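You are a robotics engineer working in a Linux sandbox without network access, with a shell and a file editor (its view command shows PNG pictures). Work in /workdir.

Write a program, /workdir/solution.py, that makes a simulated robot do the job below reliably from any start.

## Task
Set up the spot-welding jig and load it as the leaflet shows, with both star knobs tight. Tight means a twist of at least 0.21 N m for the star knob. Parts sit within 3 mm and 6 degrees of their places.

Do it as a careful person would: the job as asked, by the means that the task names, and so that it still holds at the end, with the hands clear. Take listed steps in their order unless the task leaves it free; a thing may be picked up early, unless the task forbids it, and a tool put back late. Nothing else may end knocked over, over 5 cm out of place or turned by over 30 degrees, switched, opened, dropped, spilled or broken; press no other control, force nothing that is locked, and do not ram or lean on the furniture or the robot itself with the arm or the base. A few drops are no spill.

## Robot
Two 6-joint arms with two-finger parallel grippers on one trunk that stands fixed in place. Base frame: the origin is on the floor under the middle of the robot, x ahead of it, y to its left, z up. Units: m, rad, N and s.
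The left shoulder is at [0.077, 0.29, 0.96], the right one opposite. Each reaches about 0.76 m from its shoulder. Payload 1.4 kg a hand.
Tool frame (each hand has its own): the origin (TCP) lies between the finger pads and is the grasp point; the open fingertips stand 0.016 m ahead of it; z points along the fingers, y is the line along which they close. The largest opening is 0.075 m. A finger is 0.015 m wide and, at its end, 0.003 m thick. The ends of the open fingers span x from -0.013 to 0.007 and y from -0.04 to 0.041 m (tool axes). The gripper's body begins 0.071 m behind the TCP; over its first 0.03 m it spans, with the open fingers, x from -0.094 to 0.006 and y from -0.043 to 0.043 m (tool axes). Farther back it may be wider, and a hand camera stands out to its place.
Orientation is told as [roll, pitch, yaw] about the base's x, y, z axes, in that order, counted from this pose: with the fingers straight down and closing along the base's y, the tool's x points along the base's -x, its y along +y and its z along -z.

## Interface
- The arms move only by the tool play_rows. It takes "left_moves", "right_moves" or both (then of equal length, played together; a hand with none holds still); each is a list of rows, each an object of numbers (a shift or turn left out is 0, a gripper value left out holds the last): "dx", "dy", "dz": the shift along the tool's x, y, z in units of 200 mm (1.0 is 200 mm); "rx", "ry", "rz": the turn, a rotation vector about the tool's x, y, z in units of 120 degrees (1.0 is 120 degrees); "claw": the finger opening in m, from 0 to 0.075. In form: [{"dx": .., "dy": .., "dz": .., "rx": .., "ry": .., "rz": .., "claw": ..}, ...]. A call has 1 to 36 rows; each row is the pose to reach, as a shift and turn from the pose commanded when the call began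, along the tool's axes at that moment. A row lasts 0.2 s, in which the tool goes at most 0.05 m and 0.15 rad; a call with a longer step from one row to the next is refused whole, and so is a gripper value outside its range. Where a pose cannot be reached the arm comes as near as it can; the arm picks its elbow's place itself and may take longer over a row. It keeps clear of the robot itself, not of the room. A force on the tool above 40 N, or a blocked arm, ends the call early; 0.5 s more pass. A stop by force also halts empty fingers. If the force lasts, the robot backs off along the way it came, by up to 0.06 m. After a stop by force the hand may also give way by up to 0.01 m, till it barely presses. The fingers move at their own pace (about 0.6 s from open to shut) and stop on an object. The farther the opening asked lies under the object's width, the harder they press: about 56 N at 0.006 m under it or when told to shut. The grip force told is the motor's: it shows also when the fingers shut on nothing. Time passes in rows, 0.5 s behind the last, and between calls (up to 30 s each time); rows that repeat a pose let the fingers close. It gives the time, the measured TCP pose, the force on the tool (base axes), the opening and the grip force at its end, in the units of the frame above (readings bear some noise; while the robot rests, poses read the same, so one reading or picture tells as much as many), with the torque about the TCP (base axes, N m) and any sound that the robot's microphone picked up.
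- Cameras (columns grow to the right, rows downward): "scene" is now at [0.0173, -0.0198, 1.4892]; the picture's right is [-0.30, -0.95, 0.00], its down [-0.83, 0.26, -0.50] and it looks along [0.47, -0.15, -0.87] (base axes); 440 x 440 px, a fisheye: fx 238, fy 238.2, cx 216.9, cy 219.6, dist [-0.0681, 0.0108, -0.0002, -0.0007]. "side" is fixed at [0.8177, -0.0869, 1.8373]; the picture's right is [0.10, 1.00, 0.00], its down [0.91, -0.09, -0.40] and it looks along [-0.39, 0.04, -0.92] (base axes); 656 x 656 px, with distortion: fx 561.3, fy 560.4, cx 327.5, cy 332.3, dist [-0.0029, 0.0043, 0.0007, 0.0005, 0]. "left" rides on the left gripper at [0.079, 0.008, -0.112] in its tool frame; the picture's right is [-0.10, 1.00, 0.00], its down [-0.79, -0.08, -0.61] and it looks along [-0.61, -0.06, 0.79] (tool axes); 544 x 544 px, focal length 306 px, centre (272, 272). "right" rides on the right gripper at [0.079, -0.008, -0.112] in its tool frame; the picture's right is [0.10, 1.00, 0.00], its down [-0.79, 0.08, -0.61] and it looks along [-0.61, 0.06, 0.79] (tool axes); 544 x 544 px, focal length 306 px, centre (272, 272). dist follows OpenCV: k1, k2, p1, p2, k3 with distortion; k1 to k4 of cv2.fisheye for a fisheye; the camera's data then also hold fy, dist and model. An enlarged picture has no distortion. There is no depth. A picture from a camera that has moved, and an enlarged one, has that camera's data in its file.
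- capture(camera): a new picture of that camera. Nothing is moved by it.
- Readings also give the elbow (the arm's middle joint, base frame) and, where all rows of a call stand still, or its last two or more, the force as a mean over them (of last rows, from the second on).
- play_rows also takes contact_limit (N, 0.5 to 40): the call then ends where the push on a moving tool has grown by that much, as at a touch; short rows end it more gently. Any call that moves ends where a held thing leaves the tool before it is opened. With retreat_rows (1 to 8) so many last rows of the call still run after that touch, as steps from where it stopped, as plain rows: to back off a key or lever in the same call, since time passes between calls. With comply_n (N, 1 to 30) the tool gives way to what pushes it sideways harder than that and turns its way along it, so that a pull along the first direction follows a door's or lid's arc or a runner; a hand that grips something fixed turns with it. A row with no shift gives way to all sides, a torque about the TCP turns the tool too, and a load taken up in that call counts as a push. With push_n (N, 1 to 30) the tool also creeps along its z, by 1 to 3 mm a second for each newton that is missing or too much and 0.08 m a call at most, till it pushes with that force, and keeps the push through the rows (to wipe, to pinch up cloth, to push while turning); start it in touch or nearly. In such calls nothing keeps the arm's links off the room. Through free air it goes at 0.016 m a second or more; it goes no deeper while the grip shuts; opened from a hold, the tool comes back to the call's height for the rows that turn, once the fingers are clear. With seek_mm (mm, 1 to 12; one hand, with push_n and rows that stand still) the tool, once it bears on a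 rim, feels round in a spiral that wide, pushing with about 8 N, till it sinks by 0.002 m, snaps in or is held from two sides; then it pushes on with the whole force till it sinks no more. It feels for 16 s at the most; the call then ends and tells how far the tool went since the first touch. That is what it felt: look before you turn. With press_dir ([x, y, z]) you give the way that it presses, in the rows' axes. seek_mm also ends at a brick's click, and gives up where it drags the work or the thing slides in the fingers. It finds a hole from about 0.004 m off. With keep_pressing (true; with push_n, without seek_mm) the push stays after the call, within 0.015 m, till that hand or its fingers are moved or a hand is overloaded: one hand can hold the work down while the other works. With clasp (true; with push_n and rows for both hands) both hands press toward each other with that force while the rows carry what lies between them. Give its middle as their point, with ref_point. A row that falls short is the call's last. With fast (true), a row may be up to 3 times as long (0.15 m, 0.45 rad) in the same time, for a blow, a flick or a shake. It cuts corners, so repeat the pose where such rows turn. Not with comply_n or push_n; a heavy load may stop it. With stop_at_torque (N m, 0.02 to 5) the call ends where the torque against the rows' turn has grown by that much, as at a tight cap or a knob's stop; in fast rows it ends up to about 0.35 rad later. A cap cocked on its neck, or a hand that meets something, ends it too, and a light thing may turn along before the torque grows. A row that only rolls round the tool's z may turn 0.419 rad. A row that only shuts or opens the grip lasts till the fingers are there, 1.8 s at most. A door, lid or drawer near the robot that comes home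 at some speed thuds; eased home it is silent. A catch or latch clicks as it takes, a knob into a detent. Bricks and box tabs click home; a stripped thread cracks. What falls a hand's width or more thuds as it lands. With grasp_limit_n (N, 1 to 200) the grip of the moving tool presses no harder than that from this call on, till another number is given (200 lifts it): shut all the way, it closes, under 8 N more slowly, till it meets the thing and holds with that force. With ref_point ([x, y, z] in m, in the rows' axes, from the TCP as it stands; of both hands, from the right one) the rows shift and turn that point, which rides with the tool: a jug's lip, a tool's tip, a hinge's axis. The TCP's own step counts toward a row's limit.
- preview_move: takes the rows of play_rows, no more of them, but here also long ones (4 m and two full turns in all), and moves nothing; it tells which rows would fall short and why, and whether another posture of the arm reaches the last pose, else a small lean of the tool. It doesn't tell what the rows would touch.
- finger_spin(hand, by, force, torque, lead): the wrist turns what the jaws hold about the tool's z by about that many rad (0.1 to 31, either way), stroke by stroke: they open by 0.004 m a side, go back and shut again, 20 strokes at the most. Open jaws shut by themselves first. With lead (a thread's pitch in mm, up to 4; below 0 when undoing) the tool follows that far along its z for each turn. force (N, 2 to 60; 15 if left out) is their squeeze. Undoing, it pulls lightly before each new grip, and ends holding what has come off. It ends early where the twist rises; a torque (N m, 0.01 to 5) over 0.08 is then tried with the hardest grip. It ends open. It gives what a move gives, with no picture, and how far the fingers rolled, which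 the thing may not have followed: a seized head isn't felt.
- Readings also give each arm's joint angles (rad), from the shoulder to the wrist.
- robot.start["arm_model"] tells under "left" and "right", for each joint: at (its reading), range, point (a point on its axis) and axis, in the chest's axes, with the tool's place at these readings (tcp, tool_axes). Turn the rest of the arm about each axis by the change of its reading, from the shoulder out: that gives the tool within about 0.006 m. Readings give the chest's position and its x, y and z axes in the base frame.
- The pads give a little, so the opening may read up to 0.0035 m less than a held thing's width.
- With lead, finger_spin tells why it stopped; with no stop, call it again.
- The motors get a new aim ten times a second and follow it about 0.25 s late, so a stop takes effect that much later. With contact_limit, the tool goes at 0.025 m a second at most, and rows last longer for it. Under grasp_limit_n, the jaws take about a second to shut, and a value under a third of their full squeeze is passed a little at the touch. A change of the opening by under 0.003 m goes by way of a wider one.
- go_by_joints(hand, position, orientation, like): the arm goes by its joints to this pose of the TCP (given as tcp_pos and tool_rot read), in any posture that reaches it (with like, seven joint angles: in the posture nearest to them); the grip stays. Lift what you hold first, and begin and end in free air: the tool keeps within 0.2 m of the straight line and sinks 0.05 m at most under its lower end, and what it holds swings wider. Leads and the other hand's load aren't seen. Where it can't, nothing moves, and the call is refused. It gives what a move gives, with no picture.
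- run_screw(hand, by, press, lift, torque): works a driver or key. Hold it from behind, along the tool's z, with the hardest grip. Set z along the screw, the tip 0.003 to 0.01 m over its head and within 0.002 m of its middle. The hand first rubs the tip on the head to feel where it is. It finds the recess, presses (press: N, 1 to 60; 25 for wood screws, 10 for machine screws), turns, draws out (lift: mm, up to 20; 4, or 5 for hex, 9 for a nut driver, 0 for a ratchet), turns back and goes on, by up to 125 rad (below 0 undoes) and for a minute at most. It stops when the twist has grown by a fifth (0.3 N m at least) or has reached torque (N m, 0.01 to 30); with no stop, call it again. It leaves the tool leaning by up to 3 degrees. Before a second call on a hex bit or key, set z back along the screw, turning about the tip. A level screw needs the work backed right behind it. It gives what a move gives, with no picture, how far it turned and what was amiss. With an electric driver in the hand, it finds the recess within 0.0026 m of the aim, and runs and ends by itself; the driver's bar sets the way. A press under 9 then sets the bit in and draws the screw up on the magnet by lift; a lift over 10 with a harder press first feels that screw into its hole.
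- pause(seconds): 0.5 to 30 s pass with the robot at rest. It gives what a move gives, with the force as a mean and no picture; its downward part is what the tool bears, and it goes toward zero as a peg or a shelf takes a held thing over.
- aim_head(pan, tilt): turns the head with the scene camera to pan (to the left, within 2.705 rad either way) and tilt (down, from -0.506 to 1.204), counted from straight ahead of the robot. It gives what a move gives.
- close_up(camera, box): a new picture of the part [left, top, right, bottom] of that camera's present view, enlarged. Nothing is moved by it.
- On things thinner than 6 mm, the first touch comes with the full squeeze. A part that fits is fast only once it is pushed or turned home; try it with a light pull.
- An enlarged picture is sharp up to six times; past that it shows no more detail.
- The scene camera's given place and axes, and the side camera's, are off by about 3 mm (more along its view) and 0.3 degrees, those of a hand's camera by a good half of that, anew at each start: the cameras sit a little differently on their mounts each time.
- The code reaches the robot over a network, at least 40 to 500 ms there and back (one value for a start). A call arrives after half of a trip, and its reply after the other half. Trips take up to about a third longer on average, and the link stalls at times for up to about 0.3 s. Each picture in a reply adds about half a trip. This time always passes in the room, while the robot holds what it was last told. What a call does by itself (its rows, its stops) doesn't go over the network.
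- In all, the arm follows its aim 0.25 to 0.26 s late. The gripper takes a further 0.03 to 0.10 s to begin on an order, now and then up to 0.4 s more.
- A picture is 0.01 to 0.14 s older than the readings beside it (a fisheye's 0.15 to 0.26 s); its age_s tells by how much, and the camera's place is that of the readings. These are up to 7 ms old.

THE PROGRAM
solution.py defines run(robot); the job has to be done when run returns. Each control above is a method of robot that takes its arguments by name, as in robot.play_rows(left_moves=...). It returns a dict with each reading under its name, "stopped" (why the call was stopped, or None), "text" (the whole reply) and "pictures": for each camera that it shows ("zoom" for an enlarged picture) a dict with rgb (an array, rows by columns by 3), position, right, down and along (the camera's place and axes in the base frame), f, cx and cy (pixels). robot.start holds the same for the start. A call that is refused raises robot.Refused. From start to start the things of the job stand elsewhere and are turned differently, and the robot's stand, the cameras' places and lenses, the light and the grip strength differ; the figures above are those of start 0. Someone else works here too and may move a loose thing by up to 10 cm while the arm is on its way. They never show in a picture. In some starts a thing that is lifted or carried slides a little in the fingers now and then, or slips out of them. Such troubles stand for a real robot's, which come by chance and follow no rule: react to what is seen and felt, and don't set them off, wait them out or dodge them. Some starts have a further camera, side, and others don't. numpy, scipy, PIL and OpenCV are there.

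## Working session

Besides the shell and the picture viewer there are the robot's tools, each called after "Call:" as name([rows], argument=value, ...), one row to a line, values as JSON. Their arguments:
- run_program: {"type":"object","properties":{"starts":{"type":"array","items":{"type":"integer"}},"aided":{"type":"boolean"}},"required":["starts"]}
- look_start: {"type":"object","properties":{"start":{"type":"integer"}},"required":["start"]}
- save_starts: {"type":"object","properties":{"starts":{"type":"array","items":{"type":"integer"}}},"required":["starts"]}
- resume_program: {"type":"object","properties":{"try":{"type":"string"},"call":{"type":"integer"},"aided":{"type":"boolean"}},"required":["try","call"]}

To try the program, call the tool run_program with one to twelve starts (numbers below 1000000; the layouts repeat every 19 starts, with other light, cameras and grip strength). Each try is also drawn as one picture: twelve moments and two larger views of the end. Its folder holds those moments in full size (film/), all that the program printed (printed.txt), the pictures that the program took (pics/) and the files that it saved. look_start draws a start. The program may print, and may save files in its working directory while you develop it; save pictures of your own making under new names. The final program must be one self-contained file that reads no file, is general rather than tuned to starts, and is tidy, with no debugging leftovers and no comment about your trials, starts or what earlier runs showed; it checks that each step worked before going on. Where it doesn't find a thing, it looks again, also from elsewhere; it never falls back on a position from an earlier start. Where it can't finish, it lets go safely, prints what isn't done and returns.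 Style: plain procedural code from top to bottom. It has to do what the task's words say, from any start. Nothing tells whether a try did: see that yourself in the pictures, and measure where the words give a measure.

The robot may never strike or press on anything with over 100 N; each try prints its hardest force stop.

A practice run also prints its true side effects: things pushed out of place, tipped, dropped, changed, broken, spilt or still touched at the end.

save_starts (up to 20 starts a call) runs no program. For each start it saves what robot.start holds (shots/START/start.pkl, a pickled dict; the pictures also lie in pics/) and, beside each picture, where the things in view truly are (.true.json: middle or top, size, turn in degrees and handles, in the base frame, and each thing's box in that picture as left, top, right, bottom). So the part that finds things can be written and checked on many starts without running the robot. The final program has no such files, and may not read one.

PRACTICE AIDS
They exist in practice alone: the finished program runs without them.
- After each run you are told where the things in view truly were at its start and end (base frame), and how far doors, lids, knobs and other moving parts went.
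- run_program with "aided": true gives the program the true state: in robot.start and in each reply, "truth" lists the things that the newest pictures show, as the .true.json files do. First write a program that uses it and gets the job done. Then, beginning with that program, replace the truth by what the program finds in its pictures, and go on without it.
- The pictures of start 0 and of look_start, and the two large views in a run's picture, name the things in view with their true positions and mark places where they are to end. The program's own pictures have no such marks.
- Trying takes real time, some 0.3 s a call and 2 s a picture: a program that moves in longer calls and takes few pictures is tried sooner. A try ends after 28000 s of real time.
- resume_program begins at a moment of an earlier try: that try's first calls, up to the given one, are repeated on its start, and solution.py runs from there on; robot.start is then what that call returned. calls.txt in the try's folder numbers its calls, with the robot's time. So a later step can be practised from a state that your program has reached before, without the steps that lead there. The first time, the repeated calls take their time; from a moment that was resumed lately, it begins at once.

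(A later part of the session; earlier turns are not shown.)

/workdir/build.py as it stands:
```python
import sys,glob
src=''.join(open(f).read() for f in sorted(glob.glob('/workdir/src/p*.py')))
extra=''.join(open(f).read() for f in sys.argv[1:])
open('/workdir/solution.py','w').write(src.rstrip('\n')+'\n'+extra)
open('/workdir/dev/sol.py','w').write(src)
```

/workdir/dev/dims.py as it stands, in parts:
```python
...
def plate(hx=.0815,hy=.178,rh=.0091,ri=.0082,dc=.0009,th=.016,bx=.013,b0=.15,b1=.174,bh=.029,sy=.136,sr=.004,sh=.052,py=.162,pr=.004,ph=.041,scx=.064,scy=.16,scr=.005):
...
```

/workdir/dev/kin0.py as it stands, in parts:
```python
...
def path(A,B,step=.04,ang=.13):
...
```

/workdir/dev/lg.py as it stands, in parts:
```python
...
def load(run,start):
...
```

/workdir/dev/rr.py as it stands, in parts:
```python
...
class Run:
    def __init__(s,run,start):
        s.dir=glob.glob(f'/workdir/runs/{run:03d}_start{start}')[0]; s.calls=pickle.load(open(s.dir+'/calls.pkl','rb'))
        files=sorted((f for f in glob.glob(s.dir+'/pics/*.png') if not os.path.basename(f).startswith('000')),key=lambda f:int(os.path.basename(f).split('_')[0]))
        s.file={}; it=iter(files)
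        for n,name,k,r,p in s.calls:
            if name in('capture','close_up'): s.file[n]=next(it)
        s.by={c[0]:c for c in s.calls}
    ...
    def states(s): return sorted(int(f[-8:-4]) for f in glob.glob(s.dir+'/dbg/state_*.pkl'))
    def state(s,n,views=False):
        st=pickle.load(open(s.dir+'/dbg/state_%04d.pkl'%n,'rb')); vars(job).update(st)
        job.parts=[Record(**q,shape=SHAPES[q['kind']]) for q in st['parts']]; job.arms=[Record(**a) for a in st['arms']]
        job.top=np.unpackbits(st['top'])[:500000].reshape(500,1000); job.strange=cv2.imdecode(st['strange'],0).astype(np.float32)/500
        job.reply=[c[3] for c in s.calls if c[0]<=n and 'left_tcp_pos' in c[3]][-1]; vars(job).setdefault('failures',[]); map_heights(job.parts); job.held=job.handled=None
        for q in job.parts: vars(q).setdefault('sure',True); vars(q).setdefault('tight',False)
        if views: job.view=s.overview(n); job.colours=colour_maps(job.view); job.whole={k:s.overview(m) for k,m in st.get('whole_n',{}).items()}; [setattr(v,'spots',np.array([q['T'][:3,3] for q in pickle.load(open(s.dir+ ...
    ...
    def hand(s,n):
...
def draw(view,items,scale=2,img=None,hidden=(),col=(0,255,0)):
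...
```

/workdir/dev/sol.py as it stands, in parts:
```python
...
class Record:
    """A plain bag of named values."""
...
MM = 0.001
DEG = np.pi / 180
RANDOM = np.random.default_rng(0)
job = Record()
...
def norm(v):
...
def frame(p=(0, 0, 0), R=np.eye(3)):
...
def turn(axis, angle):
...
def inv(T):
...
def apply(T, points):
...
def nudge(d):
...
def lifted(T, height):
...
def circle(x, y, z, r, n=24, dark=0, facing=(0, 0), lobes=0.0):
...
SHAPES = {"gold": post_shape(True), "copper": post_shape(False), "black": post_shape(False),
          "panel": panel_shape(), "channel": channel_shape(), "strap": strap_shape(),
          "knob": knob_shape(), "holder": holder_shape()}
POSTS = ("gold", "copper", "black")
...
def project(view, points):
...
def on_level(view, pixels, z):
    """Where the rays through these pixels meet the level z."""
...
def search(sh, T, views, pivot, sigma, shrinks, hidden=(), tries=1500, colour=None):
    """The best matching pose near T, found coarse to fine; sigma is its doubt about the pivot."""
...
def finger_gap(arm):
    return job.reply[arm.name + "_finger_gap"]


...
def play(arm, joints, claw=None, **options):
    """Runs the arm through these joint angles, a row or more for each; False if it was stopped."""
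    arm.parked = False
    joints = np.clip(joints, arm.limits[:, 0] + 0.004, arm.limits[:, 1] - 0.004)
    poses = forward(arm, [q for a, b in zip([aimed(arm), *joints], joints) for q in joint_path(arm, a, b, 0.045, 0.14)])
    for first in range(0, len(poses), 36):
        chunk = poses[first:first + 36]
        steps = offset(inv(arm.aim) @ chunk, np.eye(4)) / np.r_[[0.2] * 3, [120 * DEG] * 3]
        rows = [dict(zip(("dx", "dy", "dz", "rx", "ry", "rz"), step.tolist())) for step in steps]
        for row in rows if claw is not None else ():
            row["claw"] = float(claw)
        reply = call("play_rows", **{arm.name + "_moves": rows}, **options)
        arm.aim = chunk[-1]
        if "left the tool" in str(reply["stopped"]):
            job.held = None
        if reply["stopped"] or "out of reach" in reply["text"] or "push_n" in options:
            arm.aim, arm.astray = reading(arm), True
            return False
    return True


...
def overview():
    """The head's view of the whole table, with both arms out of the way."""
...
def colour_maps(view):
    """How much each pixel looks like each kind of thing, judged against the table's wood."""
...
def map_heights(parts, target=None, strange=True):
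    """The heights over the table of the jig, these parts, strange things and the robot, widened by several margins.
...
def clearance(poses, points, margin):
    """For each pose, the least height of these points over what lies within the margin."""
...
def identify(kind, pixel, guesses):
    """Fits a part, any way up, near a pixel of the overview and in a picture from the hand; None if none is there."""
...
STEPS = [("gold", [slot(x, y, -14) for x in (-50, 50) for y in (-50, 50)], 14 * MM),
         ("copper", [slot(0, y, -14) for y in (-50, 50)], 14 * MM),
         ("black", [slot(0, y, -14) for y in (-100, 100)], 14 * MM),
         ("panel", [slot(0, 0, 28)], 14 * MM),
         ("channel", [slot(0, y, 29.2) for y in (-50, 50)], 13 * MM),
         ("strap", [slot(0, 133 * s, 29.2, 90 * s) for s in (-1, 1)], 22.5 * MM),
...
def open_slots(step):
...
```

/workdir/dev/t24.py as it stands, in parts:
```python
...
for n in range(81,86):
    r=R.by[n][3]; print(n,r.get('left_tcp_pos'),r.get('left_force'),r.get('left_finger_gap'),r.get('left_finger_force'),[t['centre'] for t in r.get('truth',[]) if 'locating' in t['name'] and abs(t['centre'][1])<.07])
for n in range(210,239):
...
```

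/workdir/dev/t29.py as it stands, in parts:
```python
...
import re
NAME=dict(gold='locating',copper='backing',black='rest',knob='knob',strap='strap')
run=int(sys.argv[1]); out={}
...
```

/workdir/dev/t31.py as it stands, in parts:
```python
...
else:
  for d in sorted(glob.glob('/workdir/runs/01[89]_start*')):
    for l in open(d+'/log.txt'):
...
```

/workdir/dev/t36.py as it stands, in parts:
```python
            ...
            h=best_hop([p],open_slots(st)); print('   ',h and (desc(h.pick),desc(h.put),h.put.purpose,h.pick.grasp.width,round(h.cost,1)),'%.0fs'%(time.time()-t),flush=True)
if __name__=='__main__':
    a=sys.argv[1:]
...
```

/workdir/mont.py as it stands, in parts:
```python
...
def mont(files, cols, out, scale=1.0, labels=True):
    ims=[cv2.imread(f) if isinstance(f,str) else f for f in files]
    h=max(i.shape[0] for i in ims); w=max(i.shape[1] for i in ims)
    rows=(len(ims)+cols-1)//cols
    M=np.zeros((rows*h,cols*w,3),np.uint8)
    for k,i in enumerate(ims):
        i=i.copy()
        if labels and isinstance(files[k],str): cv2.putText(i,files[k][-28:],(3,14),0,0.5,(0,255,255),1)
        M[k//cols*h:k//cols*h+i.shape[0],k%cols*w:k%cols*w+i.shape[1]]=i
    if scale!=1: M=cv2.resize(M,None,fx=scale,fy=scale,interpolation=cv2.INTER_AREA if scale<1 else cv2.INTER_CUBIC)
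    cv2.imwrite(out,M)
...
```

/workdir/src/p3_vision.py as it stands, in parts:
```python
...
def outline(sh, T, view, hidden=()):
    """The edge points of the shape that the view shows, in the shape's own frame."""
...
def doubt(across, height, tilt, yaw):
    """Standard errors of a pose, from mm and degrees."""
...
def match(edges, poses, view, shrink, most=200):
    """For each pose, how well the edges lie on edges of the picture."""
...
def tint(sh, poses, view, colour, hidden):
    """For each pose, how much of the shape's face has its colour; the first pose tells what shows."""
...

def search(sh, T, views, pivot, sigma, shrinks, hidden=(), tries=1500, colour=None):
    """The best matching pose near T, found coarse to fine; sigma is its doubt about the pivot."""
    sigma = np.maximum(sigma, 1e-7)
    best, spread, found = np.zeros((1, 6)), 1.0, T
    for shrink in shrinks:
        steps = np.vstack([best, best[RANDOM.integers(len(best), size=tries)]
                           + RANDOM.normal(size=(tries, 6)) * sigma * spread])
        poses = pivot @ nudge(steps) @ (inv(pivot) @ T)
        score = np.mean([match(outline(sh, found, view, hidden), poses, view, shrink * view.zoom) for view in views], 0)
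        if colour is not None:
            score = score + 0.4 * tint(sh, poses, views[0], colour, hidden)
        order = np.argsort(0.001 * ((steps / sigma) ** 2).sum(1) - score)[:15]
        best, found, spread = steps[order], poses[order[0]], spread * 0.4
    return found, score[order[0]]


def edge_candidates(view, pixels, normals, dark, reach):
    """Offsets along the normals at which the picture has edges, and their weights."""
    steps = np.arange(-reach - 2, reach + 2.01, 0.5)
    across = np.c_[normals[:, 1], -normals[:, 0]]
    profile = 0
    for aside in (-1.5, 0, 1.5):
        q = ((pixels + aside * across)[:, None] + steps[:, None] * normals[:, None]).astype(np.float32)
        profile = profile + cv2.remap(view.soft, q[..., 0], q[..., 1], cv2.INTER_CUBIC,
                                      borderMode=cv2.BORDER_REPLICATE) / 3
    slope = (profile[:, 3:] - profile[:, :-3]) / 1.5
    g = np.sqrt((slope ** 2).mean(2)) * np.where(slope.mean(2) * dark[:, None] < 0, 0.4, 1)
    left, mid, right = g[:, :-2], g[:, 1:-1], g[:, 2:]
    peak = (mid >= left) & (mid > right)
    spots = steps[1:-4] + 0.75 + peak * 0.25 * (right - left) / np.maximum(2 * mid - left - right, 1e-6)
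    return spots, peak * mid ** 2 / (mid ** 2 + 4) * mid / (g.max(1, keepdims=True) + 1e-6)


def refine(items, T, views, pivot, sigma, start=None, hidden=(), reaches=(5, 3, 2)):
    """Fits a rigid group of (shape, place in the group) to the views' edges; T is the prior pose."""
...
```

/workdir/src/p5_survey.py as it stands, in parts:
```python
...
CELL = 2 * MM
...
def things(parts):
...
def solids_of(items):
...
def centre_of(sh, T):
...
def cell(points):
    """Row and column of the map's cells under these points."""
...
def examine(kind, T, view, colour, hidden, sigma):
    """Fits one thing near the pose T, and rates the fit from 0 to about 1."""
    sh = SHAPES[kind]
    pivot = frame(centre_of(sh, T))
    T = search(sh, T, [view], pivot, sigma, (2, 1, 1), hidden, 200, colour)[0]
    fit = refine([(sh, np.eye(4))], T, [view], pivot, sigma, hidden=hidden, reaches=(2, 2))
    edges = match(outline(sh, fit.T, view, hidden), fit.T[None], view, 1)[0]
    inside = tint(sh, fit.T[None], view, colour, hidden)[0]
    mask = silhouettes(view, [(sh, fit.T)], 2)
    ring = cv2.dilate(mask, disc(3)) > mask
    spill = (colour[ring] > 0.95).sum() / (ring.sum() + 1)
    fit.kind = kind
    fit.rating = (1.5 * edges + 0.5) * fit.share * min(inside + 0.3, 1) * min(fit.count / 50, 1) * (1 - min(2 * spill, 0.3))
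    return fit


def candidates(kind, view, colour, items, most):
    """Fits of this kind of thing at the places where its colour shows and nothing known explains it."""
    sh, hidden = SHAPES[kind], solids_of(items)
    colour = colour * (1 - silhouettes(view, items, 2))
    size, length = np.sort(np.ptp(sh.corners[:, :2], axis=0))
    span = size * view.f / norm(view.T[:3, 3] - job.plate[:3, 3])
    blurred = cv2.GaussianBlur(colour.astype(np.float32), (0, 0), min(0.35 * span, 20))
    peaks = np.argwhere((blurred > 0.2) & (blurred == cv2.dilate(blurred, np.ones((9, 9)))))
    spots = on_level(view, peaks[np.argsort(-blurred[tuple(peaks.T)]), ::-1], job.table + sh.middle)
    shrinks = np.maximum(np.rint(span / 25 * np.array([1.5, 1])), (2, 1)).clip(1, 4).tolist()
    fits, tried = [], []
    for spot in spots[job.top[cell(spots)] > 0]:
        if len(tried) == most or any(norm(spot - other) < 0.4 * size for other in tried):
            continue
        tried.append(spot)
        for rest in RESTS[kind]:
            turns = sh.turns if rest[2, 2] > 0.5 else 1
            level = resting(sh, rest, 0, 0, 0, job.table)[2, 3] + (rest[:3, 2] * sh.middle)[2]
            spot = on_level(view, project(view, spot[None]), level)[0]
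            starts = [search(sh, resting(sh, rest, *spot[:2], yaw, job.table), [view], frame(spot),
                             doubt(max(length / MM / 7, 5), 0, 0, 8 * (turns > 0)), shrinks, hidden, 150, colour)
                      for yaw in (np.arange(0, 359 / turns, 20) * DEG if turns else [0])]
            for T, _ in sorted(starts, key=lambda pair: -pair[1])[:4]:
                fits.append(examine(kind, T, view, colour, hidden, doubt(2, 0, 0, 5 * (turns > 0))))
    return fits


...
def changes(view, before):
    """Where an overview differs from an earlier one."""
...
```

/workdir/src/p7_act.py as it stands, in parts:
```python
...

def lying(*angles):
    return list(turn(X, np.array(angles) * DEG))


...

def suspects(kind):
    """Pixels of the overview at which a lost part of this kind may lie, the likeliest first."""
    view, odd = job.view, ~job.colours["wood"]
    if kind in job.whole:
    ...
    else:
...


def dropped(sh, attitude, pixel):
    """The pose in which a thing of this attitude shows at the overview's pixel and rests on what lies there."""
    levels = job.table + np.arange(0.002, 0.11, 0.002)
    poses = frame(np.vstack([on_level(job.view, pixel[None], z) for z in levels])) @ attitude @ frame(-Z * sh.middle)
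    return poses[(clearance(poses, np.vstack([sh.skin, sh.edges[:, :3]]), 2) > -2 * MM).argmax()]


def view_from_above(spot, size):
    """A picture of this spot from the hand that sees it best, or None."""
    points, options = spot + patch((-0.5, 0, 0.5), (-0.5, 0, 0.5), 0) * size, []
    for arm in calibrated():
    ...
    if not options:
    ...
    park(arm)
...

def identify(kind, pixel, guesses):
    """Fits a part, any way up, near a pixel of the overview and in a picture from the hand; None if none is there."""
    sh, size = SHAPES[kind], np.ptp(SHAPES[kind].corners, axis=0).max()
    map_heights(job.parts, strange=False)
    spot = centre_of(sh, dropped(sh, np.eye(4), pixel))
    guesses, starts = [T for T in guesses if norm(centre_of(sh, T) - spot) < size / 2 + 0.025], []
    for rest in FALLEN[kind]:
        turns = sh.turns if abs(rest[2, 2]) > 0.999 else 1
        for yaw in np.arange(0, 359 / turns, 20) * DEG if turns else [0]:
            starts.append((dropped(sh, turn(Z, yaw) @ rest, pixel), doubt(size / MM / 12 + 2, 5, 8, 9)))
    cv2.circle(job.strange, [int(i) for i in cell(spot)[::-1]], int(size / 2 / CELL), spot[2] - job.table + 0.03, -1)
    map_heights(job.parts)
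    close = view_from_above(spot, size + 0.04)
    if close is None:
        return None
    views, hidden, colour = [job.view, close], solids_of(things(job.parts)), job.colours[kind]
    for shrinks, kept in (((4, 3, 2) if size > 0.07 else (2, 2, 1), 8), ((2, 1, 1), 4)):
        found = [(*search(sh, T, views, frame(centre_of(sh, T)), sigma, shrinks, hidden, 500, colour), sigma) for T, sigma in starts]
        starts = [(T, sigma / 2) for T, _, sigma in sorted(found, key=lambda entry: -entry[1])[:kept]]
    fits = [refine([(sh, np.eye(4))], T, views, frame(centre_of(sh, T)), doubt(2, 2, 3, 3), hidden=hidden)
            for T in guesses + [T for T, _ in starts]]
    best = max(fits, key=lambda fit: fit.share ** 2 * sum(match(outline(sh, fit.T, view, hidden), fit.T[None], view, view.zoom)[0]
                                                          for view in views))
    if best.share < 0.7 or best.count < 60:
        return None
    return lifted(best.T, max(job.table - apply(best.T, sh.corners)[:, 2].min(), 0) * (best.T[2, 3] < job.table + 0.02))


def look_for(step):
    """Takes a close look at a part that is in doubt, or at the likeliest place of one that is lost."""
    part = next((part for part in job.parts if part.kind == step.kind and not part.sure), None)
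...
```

View /workdir/v/a.png

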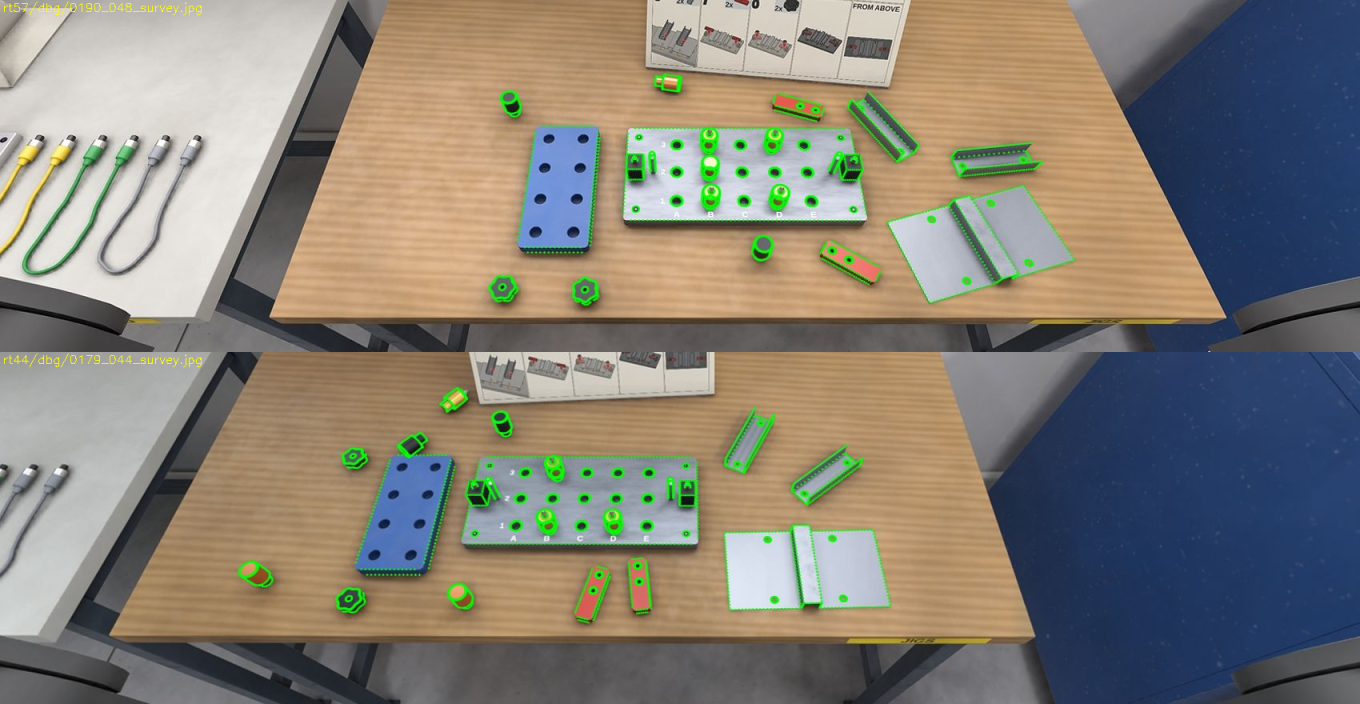

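```bash
cd /workdir && cat > dev/t37.py <<'E'
from rr import *
# things that moved by over 3 cm while the hand was open and empty
for d in sorted(glob.glob('/workdir/runs/01[5-9]_start*')+glob.glob('/workdir/runs/020_start*')):
    if not os.path.exists(d+'/calls.pkl'): continue
    calls=pickle.load(open(d+'/calls.pkl','rb')); prev=None; out=[]; quiet=0
    for n,name,k,r,p in calls:
        tr=r.get('truth')
        if 'left_finger_force' in r: quiet=quiet+1 if max(r['left_finger_force'],r['right_finger_force'])<3 else 0
        if not tr: continue
        now=[(t['name'],np.array(t['centre']),t.get('yaw')) for t in tr]
        if prev is not None and quiet>3 and name=='play_rows':
            gone=[q for q in prev if not any(q[0]==w[0] and norm(q[1]-w[1])<.02 for w in now)]
            new=[w for w in now if not any(q[0]==w[0] and norm(q[1]-w[1])<.02 for q in prev)]
            for g in gone:
                for w in new:
                    if g[0]==w[0] and norm(g[1]-w[1])<.15:
                        r0,r1=(min(np.hypot(c[0]-.06,c[1]-y) for y in(.3,-.3)) for c in(g[1],w[1]))
                        out.append('%d t%.0f %s d%.0f r%.2f>%.2f dz%.0f yaw %s>%s'%(n,r['time'],g[0].split()[-1][:4]+g[0][:3],norm((g[1]-w[1])[:2])*1000,r0,r1,(w[1]-g[1])[2]*1000,g[2],w[2]))
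        prev=now
    print(d[-11:].replace('_start',':'),' | '.join(out))
E
cd dev; python3 t37.py
```

```text
015:22 168 t394 postres d90 r0.30>0.34 dz-8 yaw -155.0>175.0
015:24 176 t432 postbac d98 r0.25>0.28 dz0 yaw -29.0>-15.0
015:25 
015:26 
015:27 
015:29 
/016:0 
/017:3 
018:19 
018:20 
018:23 
018:30 
018:31 162 t373 postbac d69 r0.27>0.27 dz-8 yaw 9.0>-2.0
018:33 
018:36 
018:37 
019:38 
019:42 
019:48 288 t699 chanste d87 r0.53>0.47 dz0 yaw 135.0>136.0
019:49 
019:52 
019:53 158 t386 postbac d79 r0.59>0.58 dz-8 yaw -111.0>167.0
019:54 
019:55 
020:39 
020:40 
020:41 99 t262 postbac d79 r0.39>0.47 dz-8 yaw -121.0>-67.0
020:44 361 t803 postres d86 r0.60>0.58 dz-6 yaw 17.0>-4.0
020:46 232 t563 postbac d79 r0.39>0.36 dz-8 yaw 23.0>61.0
020:47 346 t819 postbac d75 r0.22>0.27 dz-8 yaw 5.0>22.0 | 763 t1834 chanste d18 r0.59>0.59 dz-9 yaw -71.0>-177.0
020:51 
020:57 93 t247 postbac d80 r0.63>0.65 dz-8 yaw -2.0>-11.0
```

```bash
cd /workdir && cat > dev/t38.py <<'E'
from rr import *
import re
# natural slips: when after the grip
for d in sorted(glob.glob('/workdir/runs/01[5-9]_start*')+glob.glob('/workdir/runs/02*_start*')):
    if not os.path.exists(d+'/calls.pkl'): continue
    if len(sys.argv)>1 and int(d.split('/')[-1][:3])<int(sys.argv[1]): continue
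    calls=pickle.load(open(d+'/calls.pkl','rb')); g=None; out=[]; k_=0
    for n,name,k,r,p in calls:
        for a in('left','right'):
            rows=k.get(a+'_moves')
            if rows and rows[0].get('claw')==0: g=(n,r['time'],np.array(r[a+'_tcp_pos']),r[a+'_finger_gap']); k_+=1
            if rows and 'left the tool' in str(r['stopped']):
                c=np.array(r[a+'_tcp_pos']); out.append('call %d grip#%d w%.0f +%d calls %.1fs %s/%d dxy %.0f dz %.0f'%(n,k_,g[3]*1000,n-g[0],r['time']-g[1],re.search(r'row (\d+)',r['stopped']).group(1),len(rows),norm((c-g[2])[:2])*1000,(c-g[2])[2]*1000))
    if out: print(d[-11:].replace('_start',':'),' | '.join(out))
E
cd dev; python3 t38.py; grep -h "inhand" ../runs/01[89]_start*/log.txt | sed 's/.*inhand \[//; s/\].*//' | awk '{m=0; for(i=1;i<=3;i++) if($i*$i>m) m=$i*$i; a=0; for(i=4;i<=6;i++) if($i*$i>a) a=$i*$i; n++; if(m>16||a>36) c++} END{print n,c}'
```

```text
019:48 call 239 grip#9 w24 +2 calls 3.5s 1/2 dxy 1 dz 40
019:53 call 245 grip#8 w24 +2 calls 3.3s 1/1 dxy 3 dz 47
019:54 call 149 grip#5 w24 +3 calls 5.9s 12/21 dxy 189 dz 86
019:55 call 443 grip#15 w33 +2 calls 3.2s 1/1 dxy 3 dz 41
020:40 call 257 grip#10 w24 +1 calls 2.5s 9/9 dxy 3 dz 46 | call 350 grip#14 w24 +2 calls 3.5s 1/1 dxy 1 dz 45 | call 676 grip#27 w1 +3 calls 4.0s 1/13 dxy 2 dz 40 | call 817 grip#32 w26 +3 calls 5.2s 7/36 dxy 48 dz 66
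020:47 call 200 grip#7 w27 +0 calls 0.0s 4/5 dxy 0 dz 0
020:51 call 166 grip#6 w24 +3 calls 6.6s 10/25 dxy 155 dz 46 | call 307 grip#12 w24 +3 calls 6.7s 11/28 dxy 46 dz 44
020:57 call 329 grip#9 w24 +3 calls 6.5s 14/14 dxy 45 dz 26
533 46
```

```bash
cd /workdir && cat > dev/t39.py <<'E'
from rr import *
import sol,re
# benchmark of identify on all recorded cases: t39.py PART OF [names...]
NAME={'gold':'locating','copper':'backing','black':'rest','panel':'panel','channel':'channel','strap':'strap','knob':'knob'}
def cases():
    out=[]
    for d in sorted(glob.glob('/workdir/runs/01[89]_start*')+glob.glob('/workdir/runs/02*_start*')):
        seen=[]
        for l in open(d+'/log.txt') if os.path.exists(d+'/log.txt') else ():
            m=re.search(r'identify (\w+) \[\s*([\d.]+)\s+([\d.]+)\s*\]',l)
            if m:
                px=np.array([float(m.group(2)),float(m.group(3))]); seen.append((m.group(1),px))
                if sum(k==m.group(1) and norm(p-px)<8 for k,p in seen)<=(4 if ' None' in l or '20_start4' in d else 2):
                    out.append((int(d.split('/')[-1][:3]),int(d.split('start')[1]),int(l.split()[0]),m.group(1),px))
    return out
RUNS={}
def load(run,s,n,kind,px):
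    R=RUNS.get((run,s)) or RUNS.setdefault((run,s),Run(run,s)); st=max(m for m in R.states() if m<n); R.state(st); job.view=R.overview(st); job.colours=colour_maps(job.view)
    step=[Record(kind=k,slots=job.plate@np.array(sl)) for k,sl,d in STEPS if k==kind][0]
    cap=max(c[0] for c in R.calls if c[0]<=n and c[1]=='capture'); v=R.hand(cap)[1]; v.zoom=2
    sol.view_from_above=lambda spot,size:v
    part=next((p for p in job.parts if p.kind==kind and not p.sure),None); g=[]
    if part: job.parts.remove(part); g=[part.T]
    tr=[t for i in range(st-3,st+1) for t in R.by[i][3].get('truth',[])]+R.by[cap][3].get('truth',[])
    tr=[t for t in tr if NAME[kind] in t['name'] and not any(norm(box_centre(p.shape,p.T)-t['centre'])<.007 for p in job.parts)]
    t=min(tr,key=lambda t:norm(project(job.view,np.array([t['centre']]))[0]-px)) if tr else None
    if t and norm(project(job.view,np.array([t['centre']]))[0]-px)>(70 if kind in('panel','channel') else 30): t=None
    return v,g+list(open_slots(step)),t
def box_centre(sh,T): return apply(T,(sh.corners.min(0)+sh.corners.max(0))/2)
def go(run,s,n,kind,px):
    v,g,t=load(run,s,n,kind,px); t0=time.process_time(); T=sol.identify(kind,px,g); sh=SHAPES[kind]
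    err=None if T is None or t is None else norm(box_centre(sh,T)-t['centre'])*1000
    tag='ok' if (T is None and t is None) or (err is not None and err<7.5) else 'NONE' if T is None else 'FALSE' if t is None else 'WRONG'
    print(tag,run,s,n,kind,t and t['centre'],'err %.1f'%err if err is not None else '',T[2,:3].round(1) if T is not None else '','%.0fs'%(time.process_time()-t0),flush=True)
    c=project(v,np.array([t['centre']]) if t else on_level(job.view,px[None],job.table+.02))[0]; w=150 if kind in('panel','channel','strap') else 60
    img=draw(v,[(sh,T)] if T is not None else [],2); img=cv2.getRectSubPix(img,(4*w,4*w),(float(c[0]*2),float(c[1]*2))); img=cv2.resize(img,(240,240),interpolation=cv2.INTER_AREA)
    cv2.putText(img,'%s %d:%d %d'%(tag,run,s,n),(2,12),0,.45,(0,255,255),1); os.makedirs('/workdir/v/id',exist_ok=True); cv2.imwrite('/workdir/v/id/%d_%d_%04d.png'%(run,s,n),img)
if __name__=='__main__':
    C=cases()
    if len(sys.argv)>3: C=[c for c in C if '%d:%d:%d'%c[:3] in sys.argv[3:]]
    for c in C[int(sys.argv[1])::int(sys.argv[2])]: go(*c)
E
cd dev; export OMP_NUM_THREADS=1; python3 -c "
from t39 import *
print(len(cases()))"; (timeout 570 python3 t39.py 0 2 > ../v/id0.txt 2>&1 & timeout 570 python3 t39.py 1 2 > ../v/id1.txt 2>&1; wait); cat ../v/id0.txt ../v/id1.txt | cut -d' ' -f1 | sort | uniq -c;  cat ../v/id0.txt ../v/id1.txt | grep -v "^ok" | sort -k2,2n -k3,3n -k4,4n | cut -c1-90
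```

```text
171
      6 FALSE
     13 NONE
     32 WRONG
    120 ok
FALSE 18 19 411 knob None  [ 0.2  0.9 -0.3] 2s
WRONG 18 31 181 copper [0.326, 0.281, 0.753] err 7.9 [ 0.1  1.  -0. ] 1s
WRONG 18 31 509 knob [0.576, 0.68, 0.749] err 9.9 [0. 0. 1.] 3s
WRONG 18 33 244 copper [0.356, 0.243, 0.752] err 12.1 [ 0.1  1.  -0. ] 2s
WRONG 18 36 347 strap [0.39, 0.189, 0.746] err 8.7 [ 0. -0.  1.] 2s
WRONG 18 36 527 knob [0.766, 0.212, 0.749] err 10.6 [-0.3  0.4  0.8] 3s
WRONG 19 48 317 channel [0.5, -0.131, 0.751] err 9.7 [-0.  0.  1.] 3s
WRONG 20 39 64 gold [0.41, 0.25, 0.772] err 8.8 [0. 0. 1.] 2s
WRONG 20 39 91 gold [0.416, 0.624, 0.768] err 9.4 [-0.  0.  1.] 1s
WRONG 20 39 280 panel [0.378, -0.2, 0.75] err 8.9 [ 0. -0.  1.] 1s
WRONG 20 39 353 channel [0.515, 0.009, 0.766] err 10.1 [ 0.2 -0.1  1. ] 2s
WRONG 20 39 381 channel [0.514, -0.009, 0.763] err 10.3 [ 0.2 -0.   1. ] 2s
WRONG 20 39 457 strap [0.319, 0.159, 0.746] err 9.0 [ 0. -0.  1.] 3s
WRONG 20 39 525 knob [0.526, 0.548, 0.757] err 10.8 [0. 1. 0.] 3s
WRONG 20 39 548 knob [0.335, 0.411, 0.752] err 8.6 [-0.   0.5  0.9] 3s
WRONG 20 39 690 knob [0.551, 0.558, 0.749] err 10.2 [-0.  0.  1.] 3s
FALSE 20 40 804 strap None  [-0.  0.  1.] 2s
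FALSE 20 40 829 strap None  [-0. -0.  1.] 2s
WRONG 20 40 914 knob [0.512, 0.028, 0.775] err 11.6 [ 0.3  0.9 -0.2] 2s
WRONG 20 40 968 knob [0.513, 0.028, 0.775] err 19.0 [0.  0.9 0.5] 3s
NONE 20 40 1079 knob [0.513, 0.028, 0.775]   2s
NONE 20 41 434 black [0.484, 0.125, 0.771]   2s
NONE 20 41 443 black [0.484, 0.125, 0.771]   1s
NONE 20 44 585 channel [0.618, 0.061, 0.778]   2s
NONE 20 44 598 channel [0.618, 0.061, 0.778]   2s
NONE 20 44 607 channel [0.618, 0.061, 0.778]   2s
WRONG 20 44 620 channel [0.618, 0.061, 0.778] err 116.7 [-0.  0.  1.] 2s
NONE 20 44 648 channel [0.618, 0.061, 0.778]   2s
WRONG 20 44 676 channel [0.618, 0.061, 0.778] err 60.0 [ 0.  -0.2  1. ] 2s
WRONG 20 44 1242 knob [0.461, 0.282, 0.767] err 30.6 [0.1 1.  0.1] 2s
FALSE 20 44 1387 knob None  [ 0.1 -0.2  1. ] 2s
FALSE 20 46 662 knob None  [-0.  0.  1.] 2s
FALSE 20 46 729 knob None  [0.1 0.3 1. ] 2s
WRONG 20 47 523 black [0.295, -0.026, 0.753] err 9.1 [-1. -0.  0.] 2s
NONE 20 47 671 channel [0.564, -0.002, 0.779]   2s
WRONG 20 47 711 channel [0.564, -0.002, 0.779] err 59.3 [0.1 1.  0.1] 2s
NONE 20 47 739 channel [0.564, -0.002, 0.779]   2s
WRONG 20 47 797 channel [0.575, -0.027, 0.769] err 79.5 [-0.3  1.  -0. ] 2s
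NONE 20 47 825 channel [0.575, -0.027, 0.769]   2s
WRONG 20 47 853 channel [0.575, -0.027, 0.769] err 87.7 [-0.4  0.9 -0. ] 2s
NONE 20 47 878 channel [0.575, -0.027, 0.769]   2s
WRONG 20 51 453 channel [0.565, 0.063, 0.776] err 27.0 [0.4 0.  0.9] 2s
WRONG 20 51 742 knob [0.5, 0.402, 0.757] err 20.2 [0.1 1.  0.3] 2s
NONE 20 51 751 knob [0.5, 0.402, 0.757]   2s
NONE 20 51 776 knob [0.5, 0.402, 0.757]   2s
WRONG 20 57 162 copper [0.64, 0.016, 0.753] err 8.2 [-1.  0.  0.] 1s
WRONG 20 57 432 channel [0.461, -0.15, 0.799] err 7.6 [ 0. -0.  1.] 3s
WRONG 20 57 459 channel [0.479, -0.088, 0.817] err 11.4 [-0.1  0.2 -1. ] 2s
WRONG 20 57 472 channel [0.479, -0.088, 0.817] err 9.7 [0.1 0.  1. ] 2s
WRONG 20 57 744 knob [0.305, 0.027, 0.749] err 7.6 [ 0.  -0.1  1. ] 2s
WRONG 20 57 877 knob [0.395, -0.235, 0.767] err 8.7 [0.  0.1 1. ] 2s
```

```bash
cd /workdir && python3 - <<'E'
s=open('dev/t39.py').read()
s=s.replace("""    tr=[t for t in tr if NAME""","""    d=[min((box_centre(p.shape,p.T)-t['centre'] for t in tr if NAME.get(p.kind,'holder') in t['name']),key=norm,default=np.ones(3)) for p in job.parts]; d=np.median([x for x in d if norm(x)<.02],0)
    tr=[dict(t,centre=(t['centre']+d).round(3)) for t in tr]
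    tr=[t for t in tr if NAME""").replace('err<7.5','err<6.5')
open('dev/t39.py','w').write(s)
E
cat > dev/idall.sh <<'E'
#!/bin/bash
cd /workdir/dev; export OMP_NUM_THREADS=1; (python3 t39.py 0 2 "$@" > ../v/id0.txt 2>&1 & python3 t39.py 1 2 "$@" > ../v/id1.txt 2>&1; wait); cd ..
cat v/id0.txt v/id1.txt | cut -d' ' -f1 | sort | uniq -c | tr '\n' ' '; cat v/id0.txt v/id1.txt | grep -v "^ok" | sort -k2,2n -k3,3n -k4,4n > v/idbad.txt
awk '{printf "%s:%s:%s:%s ", substr($1,1,1),$2,$3,$4}' v/idbad.txt; echo; python3 mont.py v/a.png 7 1 $(awk '{printf "v/id/%d_%d_%04d.png ", $2,$3,$4}' v/idbad.txt)
E
sed -i 's/if labels and isinstance(files\[k\],str):/if labels and isinstance(files[k],str) and "v\/id\/" not in files[k]:/' mont.py; timeout 570 bash dev/idall.sh
```

```text
      6 FALSE      13 NONE      15 WRONG     137 ok F:18:19:411 W:18:33:244 W:19:52:590 F:20:40:804 F:20:40:829 W:20:40:905 W:20:40:914 W:20:40:968 N:20:40:1079 W:20:41:267 N:20:41:434 N:20:41:443 N:20:44:585 N:20:44:598 N:20:44:607 W:20:44:620 N:20:44:648 W:20:44:676 W:20:44:1242 F:20:44:1387 F:20:46:662 F:20:46:729 N:20:47:671 W:20:47:711 N:20:47:739 W:20:47:797 N:20:47:825 W:20:47:853 N:20:47:878 W:20:51:453 W:20:51:742 N:20:51:751 N:20:51:776 W:20:57:459 
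```

View /workdir/v/a.png

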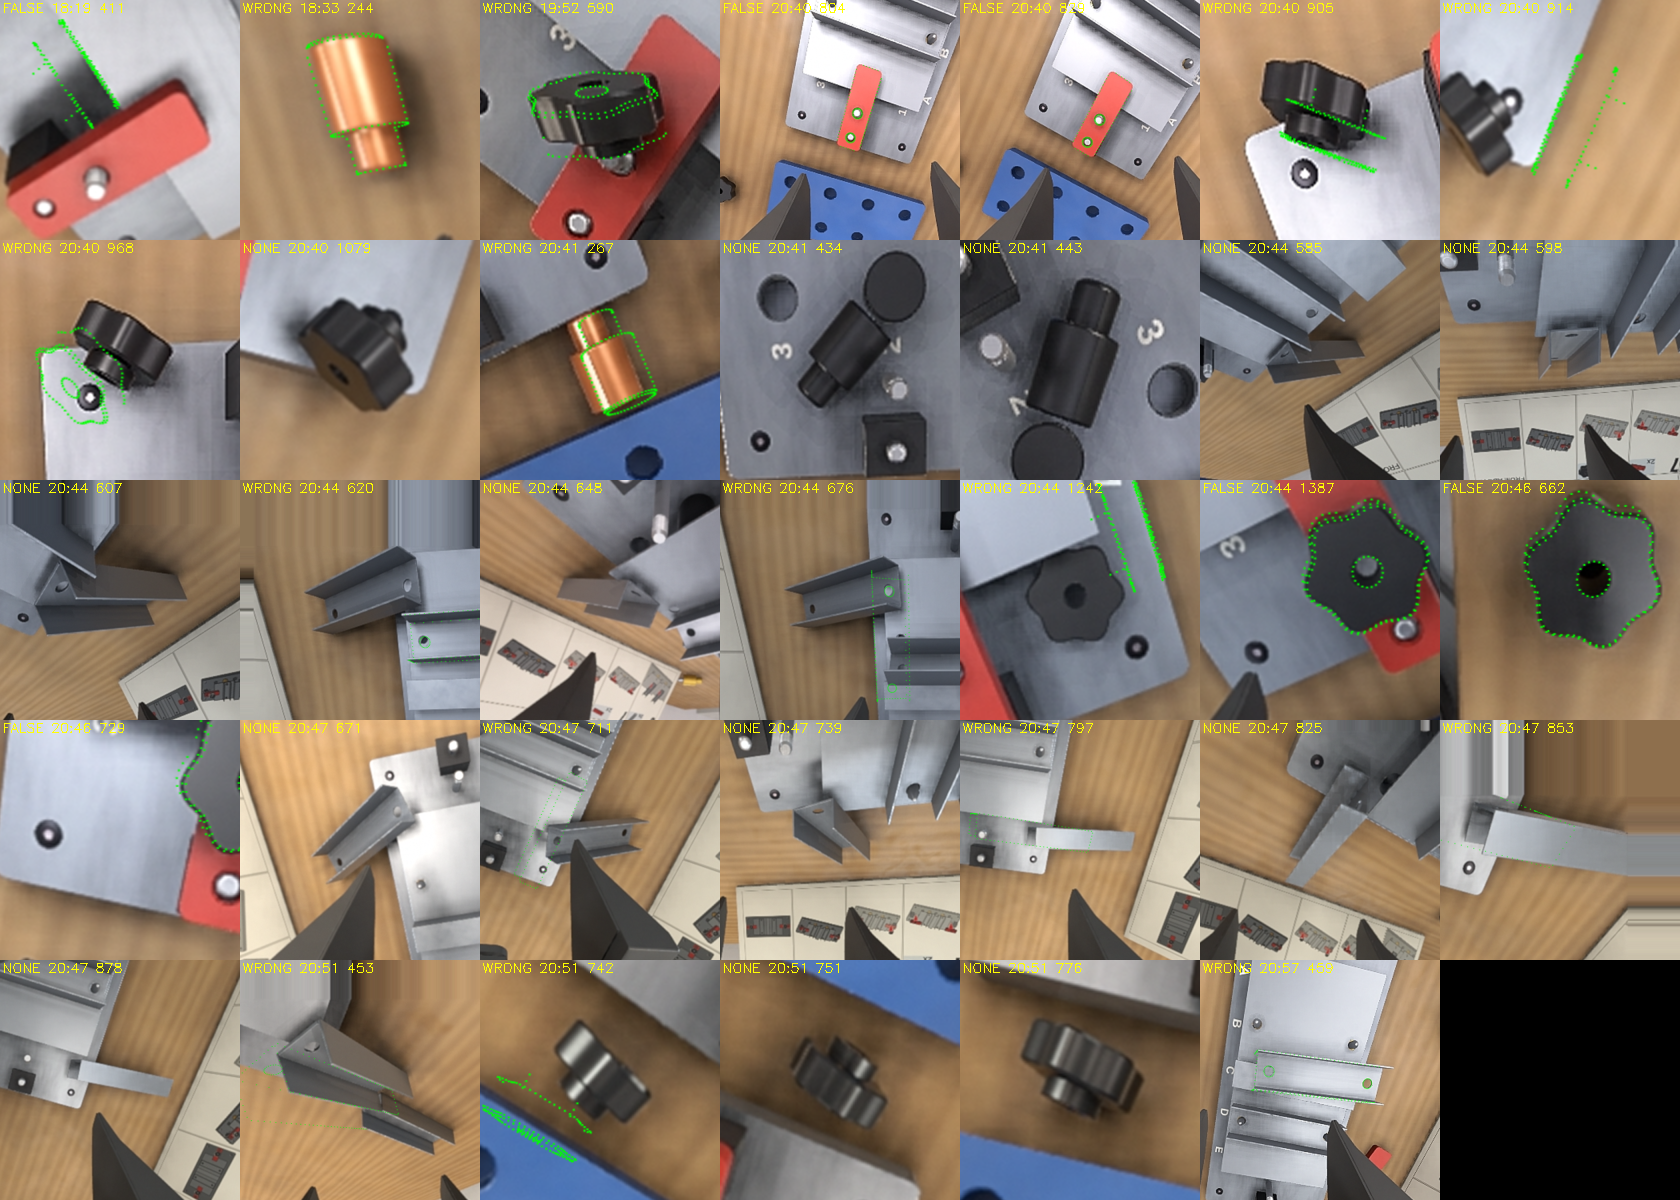

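```bash
cd /workdir && cp -r src old/src_020b && python3 - <<'E'
import re
p='src/p3_vision.py'; s=open(p).read()
old=s[s.index('def search('):s.index('def edge_candidates')]
new='''def likeness(sh, poses, views, shrink, hidden, colours=()):
    """For each pose, how well the shape's edges and its colour show in the views; the first pose tells what shows."""
    score = sum(match(outline(sh, poses[0], view, hidden), poses, view, shrink * view.zoom) for view in views)
    return (score + 0.4 * sum(tint(sh, poses, view, colour, hidden) for view, colour in zip(views, colours))) / len(views)


def search(sh, T, views, pivot, sigma, shrinks, hidden=(), tries=1500, colours=()):
    """The best matching pose near T, found coarse to fine; sigma is its doubt about the pivot."""
    sigma = np.maximum(sigma, 1e-7)
    best, spread = np.zeros((1, 6)), 1.0
    for shrink in shrinks:
        steps = np.vstack([best, best[RANDOM.integers(len(best), size=tries)]
                           + RANDOM.normal(size=(tries, 6)) * sigma * spread])
        poses = pivot @ nudge(steps) @ (inv(pivot) @ T)
        score = likeness(sh, poses, views, shrink, hidden, colours)
        order = np.argsort(0.001 * ((steps / sigma) ** 2).sum(1) - score)[:15]
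        best, spread = steps[order], spread * 0.4
    return poses[order[0]], score[order[0]]


'''
s=s.replace(old,new).replace('def likeness(','def agreement(').replace('score = likeness(','score = agreement('); open(p,'w').write(s)
p='src/p5_survey.py'; s=open(p).read()
s=s.replace('hidden, 200, colour)[0]','hidden, 200, [colour])[0]').replace('shrinks, hidden, 150, colour)','shrinks, hidden, 150, [colour])'); open(p,'w').write(s)
p='src/p7_act.py'; s=open(p).read()
old=s[s.index('def lying('):s.index('def suspects')]
new='''def lying(rolls, leans=(0,)):
    """Attitudes of a thing that is rolled about its length and may lean on something, at all headings."""
    return [turn(Z, yaw * DEG) @ turn(Y, lean * DEG) @ turn(X, roll * DEG)
            for roll in rolls for lean in leans for yaw in range(0, 360, 20)]


FALLEN = {"panel": lying([0], (0, 12)), "channel": lying((0, 90, 180), (0, 28)) + lying([90], [-28]),
          "strap": lying((0, 90), (0, 25, -25)), "knob": lying((0, 180))[::7] + lying((44, 90, 125)),
          **{kind: lying((0, 180))[::9] + lying((70, 90, 110)) for kind in POSTS}}


'''
s=s.replace(old,new)
old=s[s.index('def dropped('):s.index('def view_from_above')]
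new='''def dropped(sh, attitude, pixel):
    """Poses in which a thing of this attitude shows at the overview's pixel, from on the table to on top of what lies there."""
    levels = job.table + np.arange(0.002, 0.11, 0.003)
    poses = frame(np.vstack([on_level(job.view, pixel[None], z) for z in levels])) @ attitude @ frame(-Z * sh.middle)
    lowest = (apply(poses, sh.corners)[..., 2].min(1) > job.table - 3 * MM).argmax()
    highest = (clearance(poses, np.vstack([sh.skin, sh.edges[:, :3]]), 2) > -2 * MM).argmax()
    return poses[lowest:max(lowest, highest) + 1][::-1]


'''
s=s.replace(old,new)
old=s[s.index('def identify('):s.index('def look_for')]
new='''def identify(kind, pixel, guesses):
    """Fits a part, any way up, near a pixel of the overview and in a picture from the hand; None if none is there."""
    sh, size = SHAPES[kind], np.ptp(SHAPES[kind].corners, axis=0).max()
    map_heights(job.parts, strange=False)
    spot, rays = centre_of(sh, dropped(sh, np.eye(4), pixel)[0]), [dropped(sh, attitude, pixel) for attitude in FALLEN[kind]]
    cv2.circle(job.strange, [int(i) for i in cell(spot)[::-1]], int(size / 2 / CELL), spot[2] - job.table + 0.03, -1)
    map_heights(job.parts)
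    close = view_from_above(spot, size + 0.04)
    if close is None:
        return None
    views, hidden, colours = [job.view, close], solids_of(things(job.parts)), [job.colours[kind], colour_maps(close)[kind]]
    if kind in job.whole:
        colours[0] = (colours[0] + 1) / 2 * changes(job.view, job.whole[kind])
    starts = [poses[agreement(sh, poses, views, 3, hidden, colours).argmax()] for poses in rays]
    sigma = doubt(size / MM / 12 + 2, 5, 9, 9)
    for shrinks, kept in (((4, 3, 2) if size > 0.07 else (2, 2, 1), 12), ((2, 1, 1), 5)):
        found = [search(sh, T, views, frame(centre_of(sh, T)), sigma, shrinks, hidden, 400, colours) for T in starts]
        starts, sigma = [T for T, _ in sorted(found, key=lambda pair: -pair[1])[:kept]], sigma / 2
    best, most = None, 0
    for T in starts + [T for T in guesses if norm(centre_of(sh, T) - spot) < size / 2 + 0.025]:
        fit = refine([(sh, np.eye(4))], T, views, frame(centre_of(sh, T)), doubt(2, 2, 3, 3), hidden=hidden)
        merit = fit.share ** 2 * agreement(sh, fit.T[None], views, 1, hidden, colours)[0] * min(fit.count / 150, 1)
        known = any(norm(centre_of(part.shape, part.T) - centre_of(sh, fit.T)) < 8 * MM for part in job.parts)
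        if fit.share > 0.65 and fit.count > 60 and merit > most and not known:
            best, most = fit.T, merit
    identify.most = most
    return best if best is None else lifted(best, max(job.table - apply(best, sh.corners)[:, 2].min(), 0))


'''
s=s.replace(old,new); open(p,'w').write(s)
s=open('dev/t39.py').read()
s=s.replace("job.view=R.overview(st); job.colours=colour_maps(job.view)","job.view=R.overview(st); job.colours=colour_maps(job.view); job.whole={kind:R.overview(job.whole_n[kind])} if kind in getattr(job,'whole_n',{}) else {}")
s=s.replace("'%.0fs'%(time.process_time()-t0)","'%.0fs'%(time.process_time()-t0),'m %.2f'%getattr(sol.identify,'most',0)")
open('dev/t39.py','w').write(s)
E
grep -n "FALLEN\|search(" src/*.py | grep -v "^src/p7.*def " | cut -c1-150; python3 build.py; cp v/idbad.txt v/idbad0.txt; timeout 570 bash dev/idall.sh $(awk '{printf "%s:%s:%s ", $2,$3,$4}' v/idbad0.txt); cat v/id[01].txt | cut -c1-100 | tail -8
```

```text
src/p3_vision.py:119:def search(sh, T, views, pivot, sigma, shrinks, hidden=(), tries=1500, colours=()):
src/p5_survey.py:51:            found.append(search(PLATE, poses[best], [view], poses[best], doubt(6, 10, 0, 2), (3, 2, 1, 1)))
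src/p5_survey.py:152:    T = search(sh, T, [view], pivot, sigma, (2, 1, 1), hidden, 200, [colour])[0]
src/p5_survey.py:183:            starts = [search(sh, resting(sh, rest, *spot[:2], yaw, job.table), [view], frame(spot),
src/p7_act.py:61:        start = search(PLATE, job.plate, [view], wrist, sigma, shrinks, hidden + solids_of(things(posts)[1:]),
src/p7_act.py:90:        found = search(part.shape, T, [view], pivot, sigma, (8, 5, 3, 2)[int(sigma[:3].max() < 5 * MM):], hidden, 800)[0]
src/p7_act.py:325:FALLEN = {"panel": lying([0], (0, 12)), "channel": lying((0, 90, 180), (0, 28)) + lying([90], [-28]),
src/p7_act.py:380:    spot, rays = centre_of(sh, dropped(sh, np.eye(4), pixel)[0]), [dropped(sh, attitude, pixel) for attitude in FALLEN[kind]]
src/p7_act.py:392:        found = [search(sh, T, views, frame(centre_of(sh, T)), sigma, shrinks, hidden, 400, colours) for T in starts]
      3 FALSE       1 NONE      11 WRONG      19 ok F:18:19:411 W:18:33:244 W:20:40:914 N:20:40:1079 W:20:44:598 W:20:44:620 F:20:44:1387 F:20:46:729 W:20:47:711 W:20:47:739 W:20:47:797 W:20:47:825 W:20:47:853 W:20:47:878 W:20:57:459 
FALSE 20 44 1387 knob None  [-0.2 -0.1  1. ] 3s m 0.52
FALSE 20 46 729 knob None  [0.1 1.  0.1] 4s m 0.22
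WRONG 20 47 711 channel [ 0.56 -0.    0.78] err 112.1 [-0.5  0.9  0. ] 6s m 0.21
WRONG 20 47 797 channel [ 0.57 -0.03  0.77] err 96.3 [-0.3  0.9  0. ] 6s m 0.37
WRONG 20 47 853 channel [ 0.57 -0.03  0.77] err 64.7 [ 0.1  1.  -0. ] 7s m 0.28
ok 20 51 453 channel [0.56 0.06 0.77] err 1.4 [-0.4 -0.   0.9] 7s m 0.68
ok 20 51 751 knob [0.5  0.4  0.75] err 2.6 [0.2 1.  0. ] 5s m 0.44
WRONG 20 57 459 channel [ 0.48 -0.08  0.82] err 15.5 [-0.2 -0.   1. ] 6s m 0.60
```

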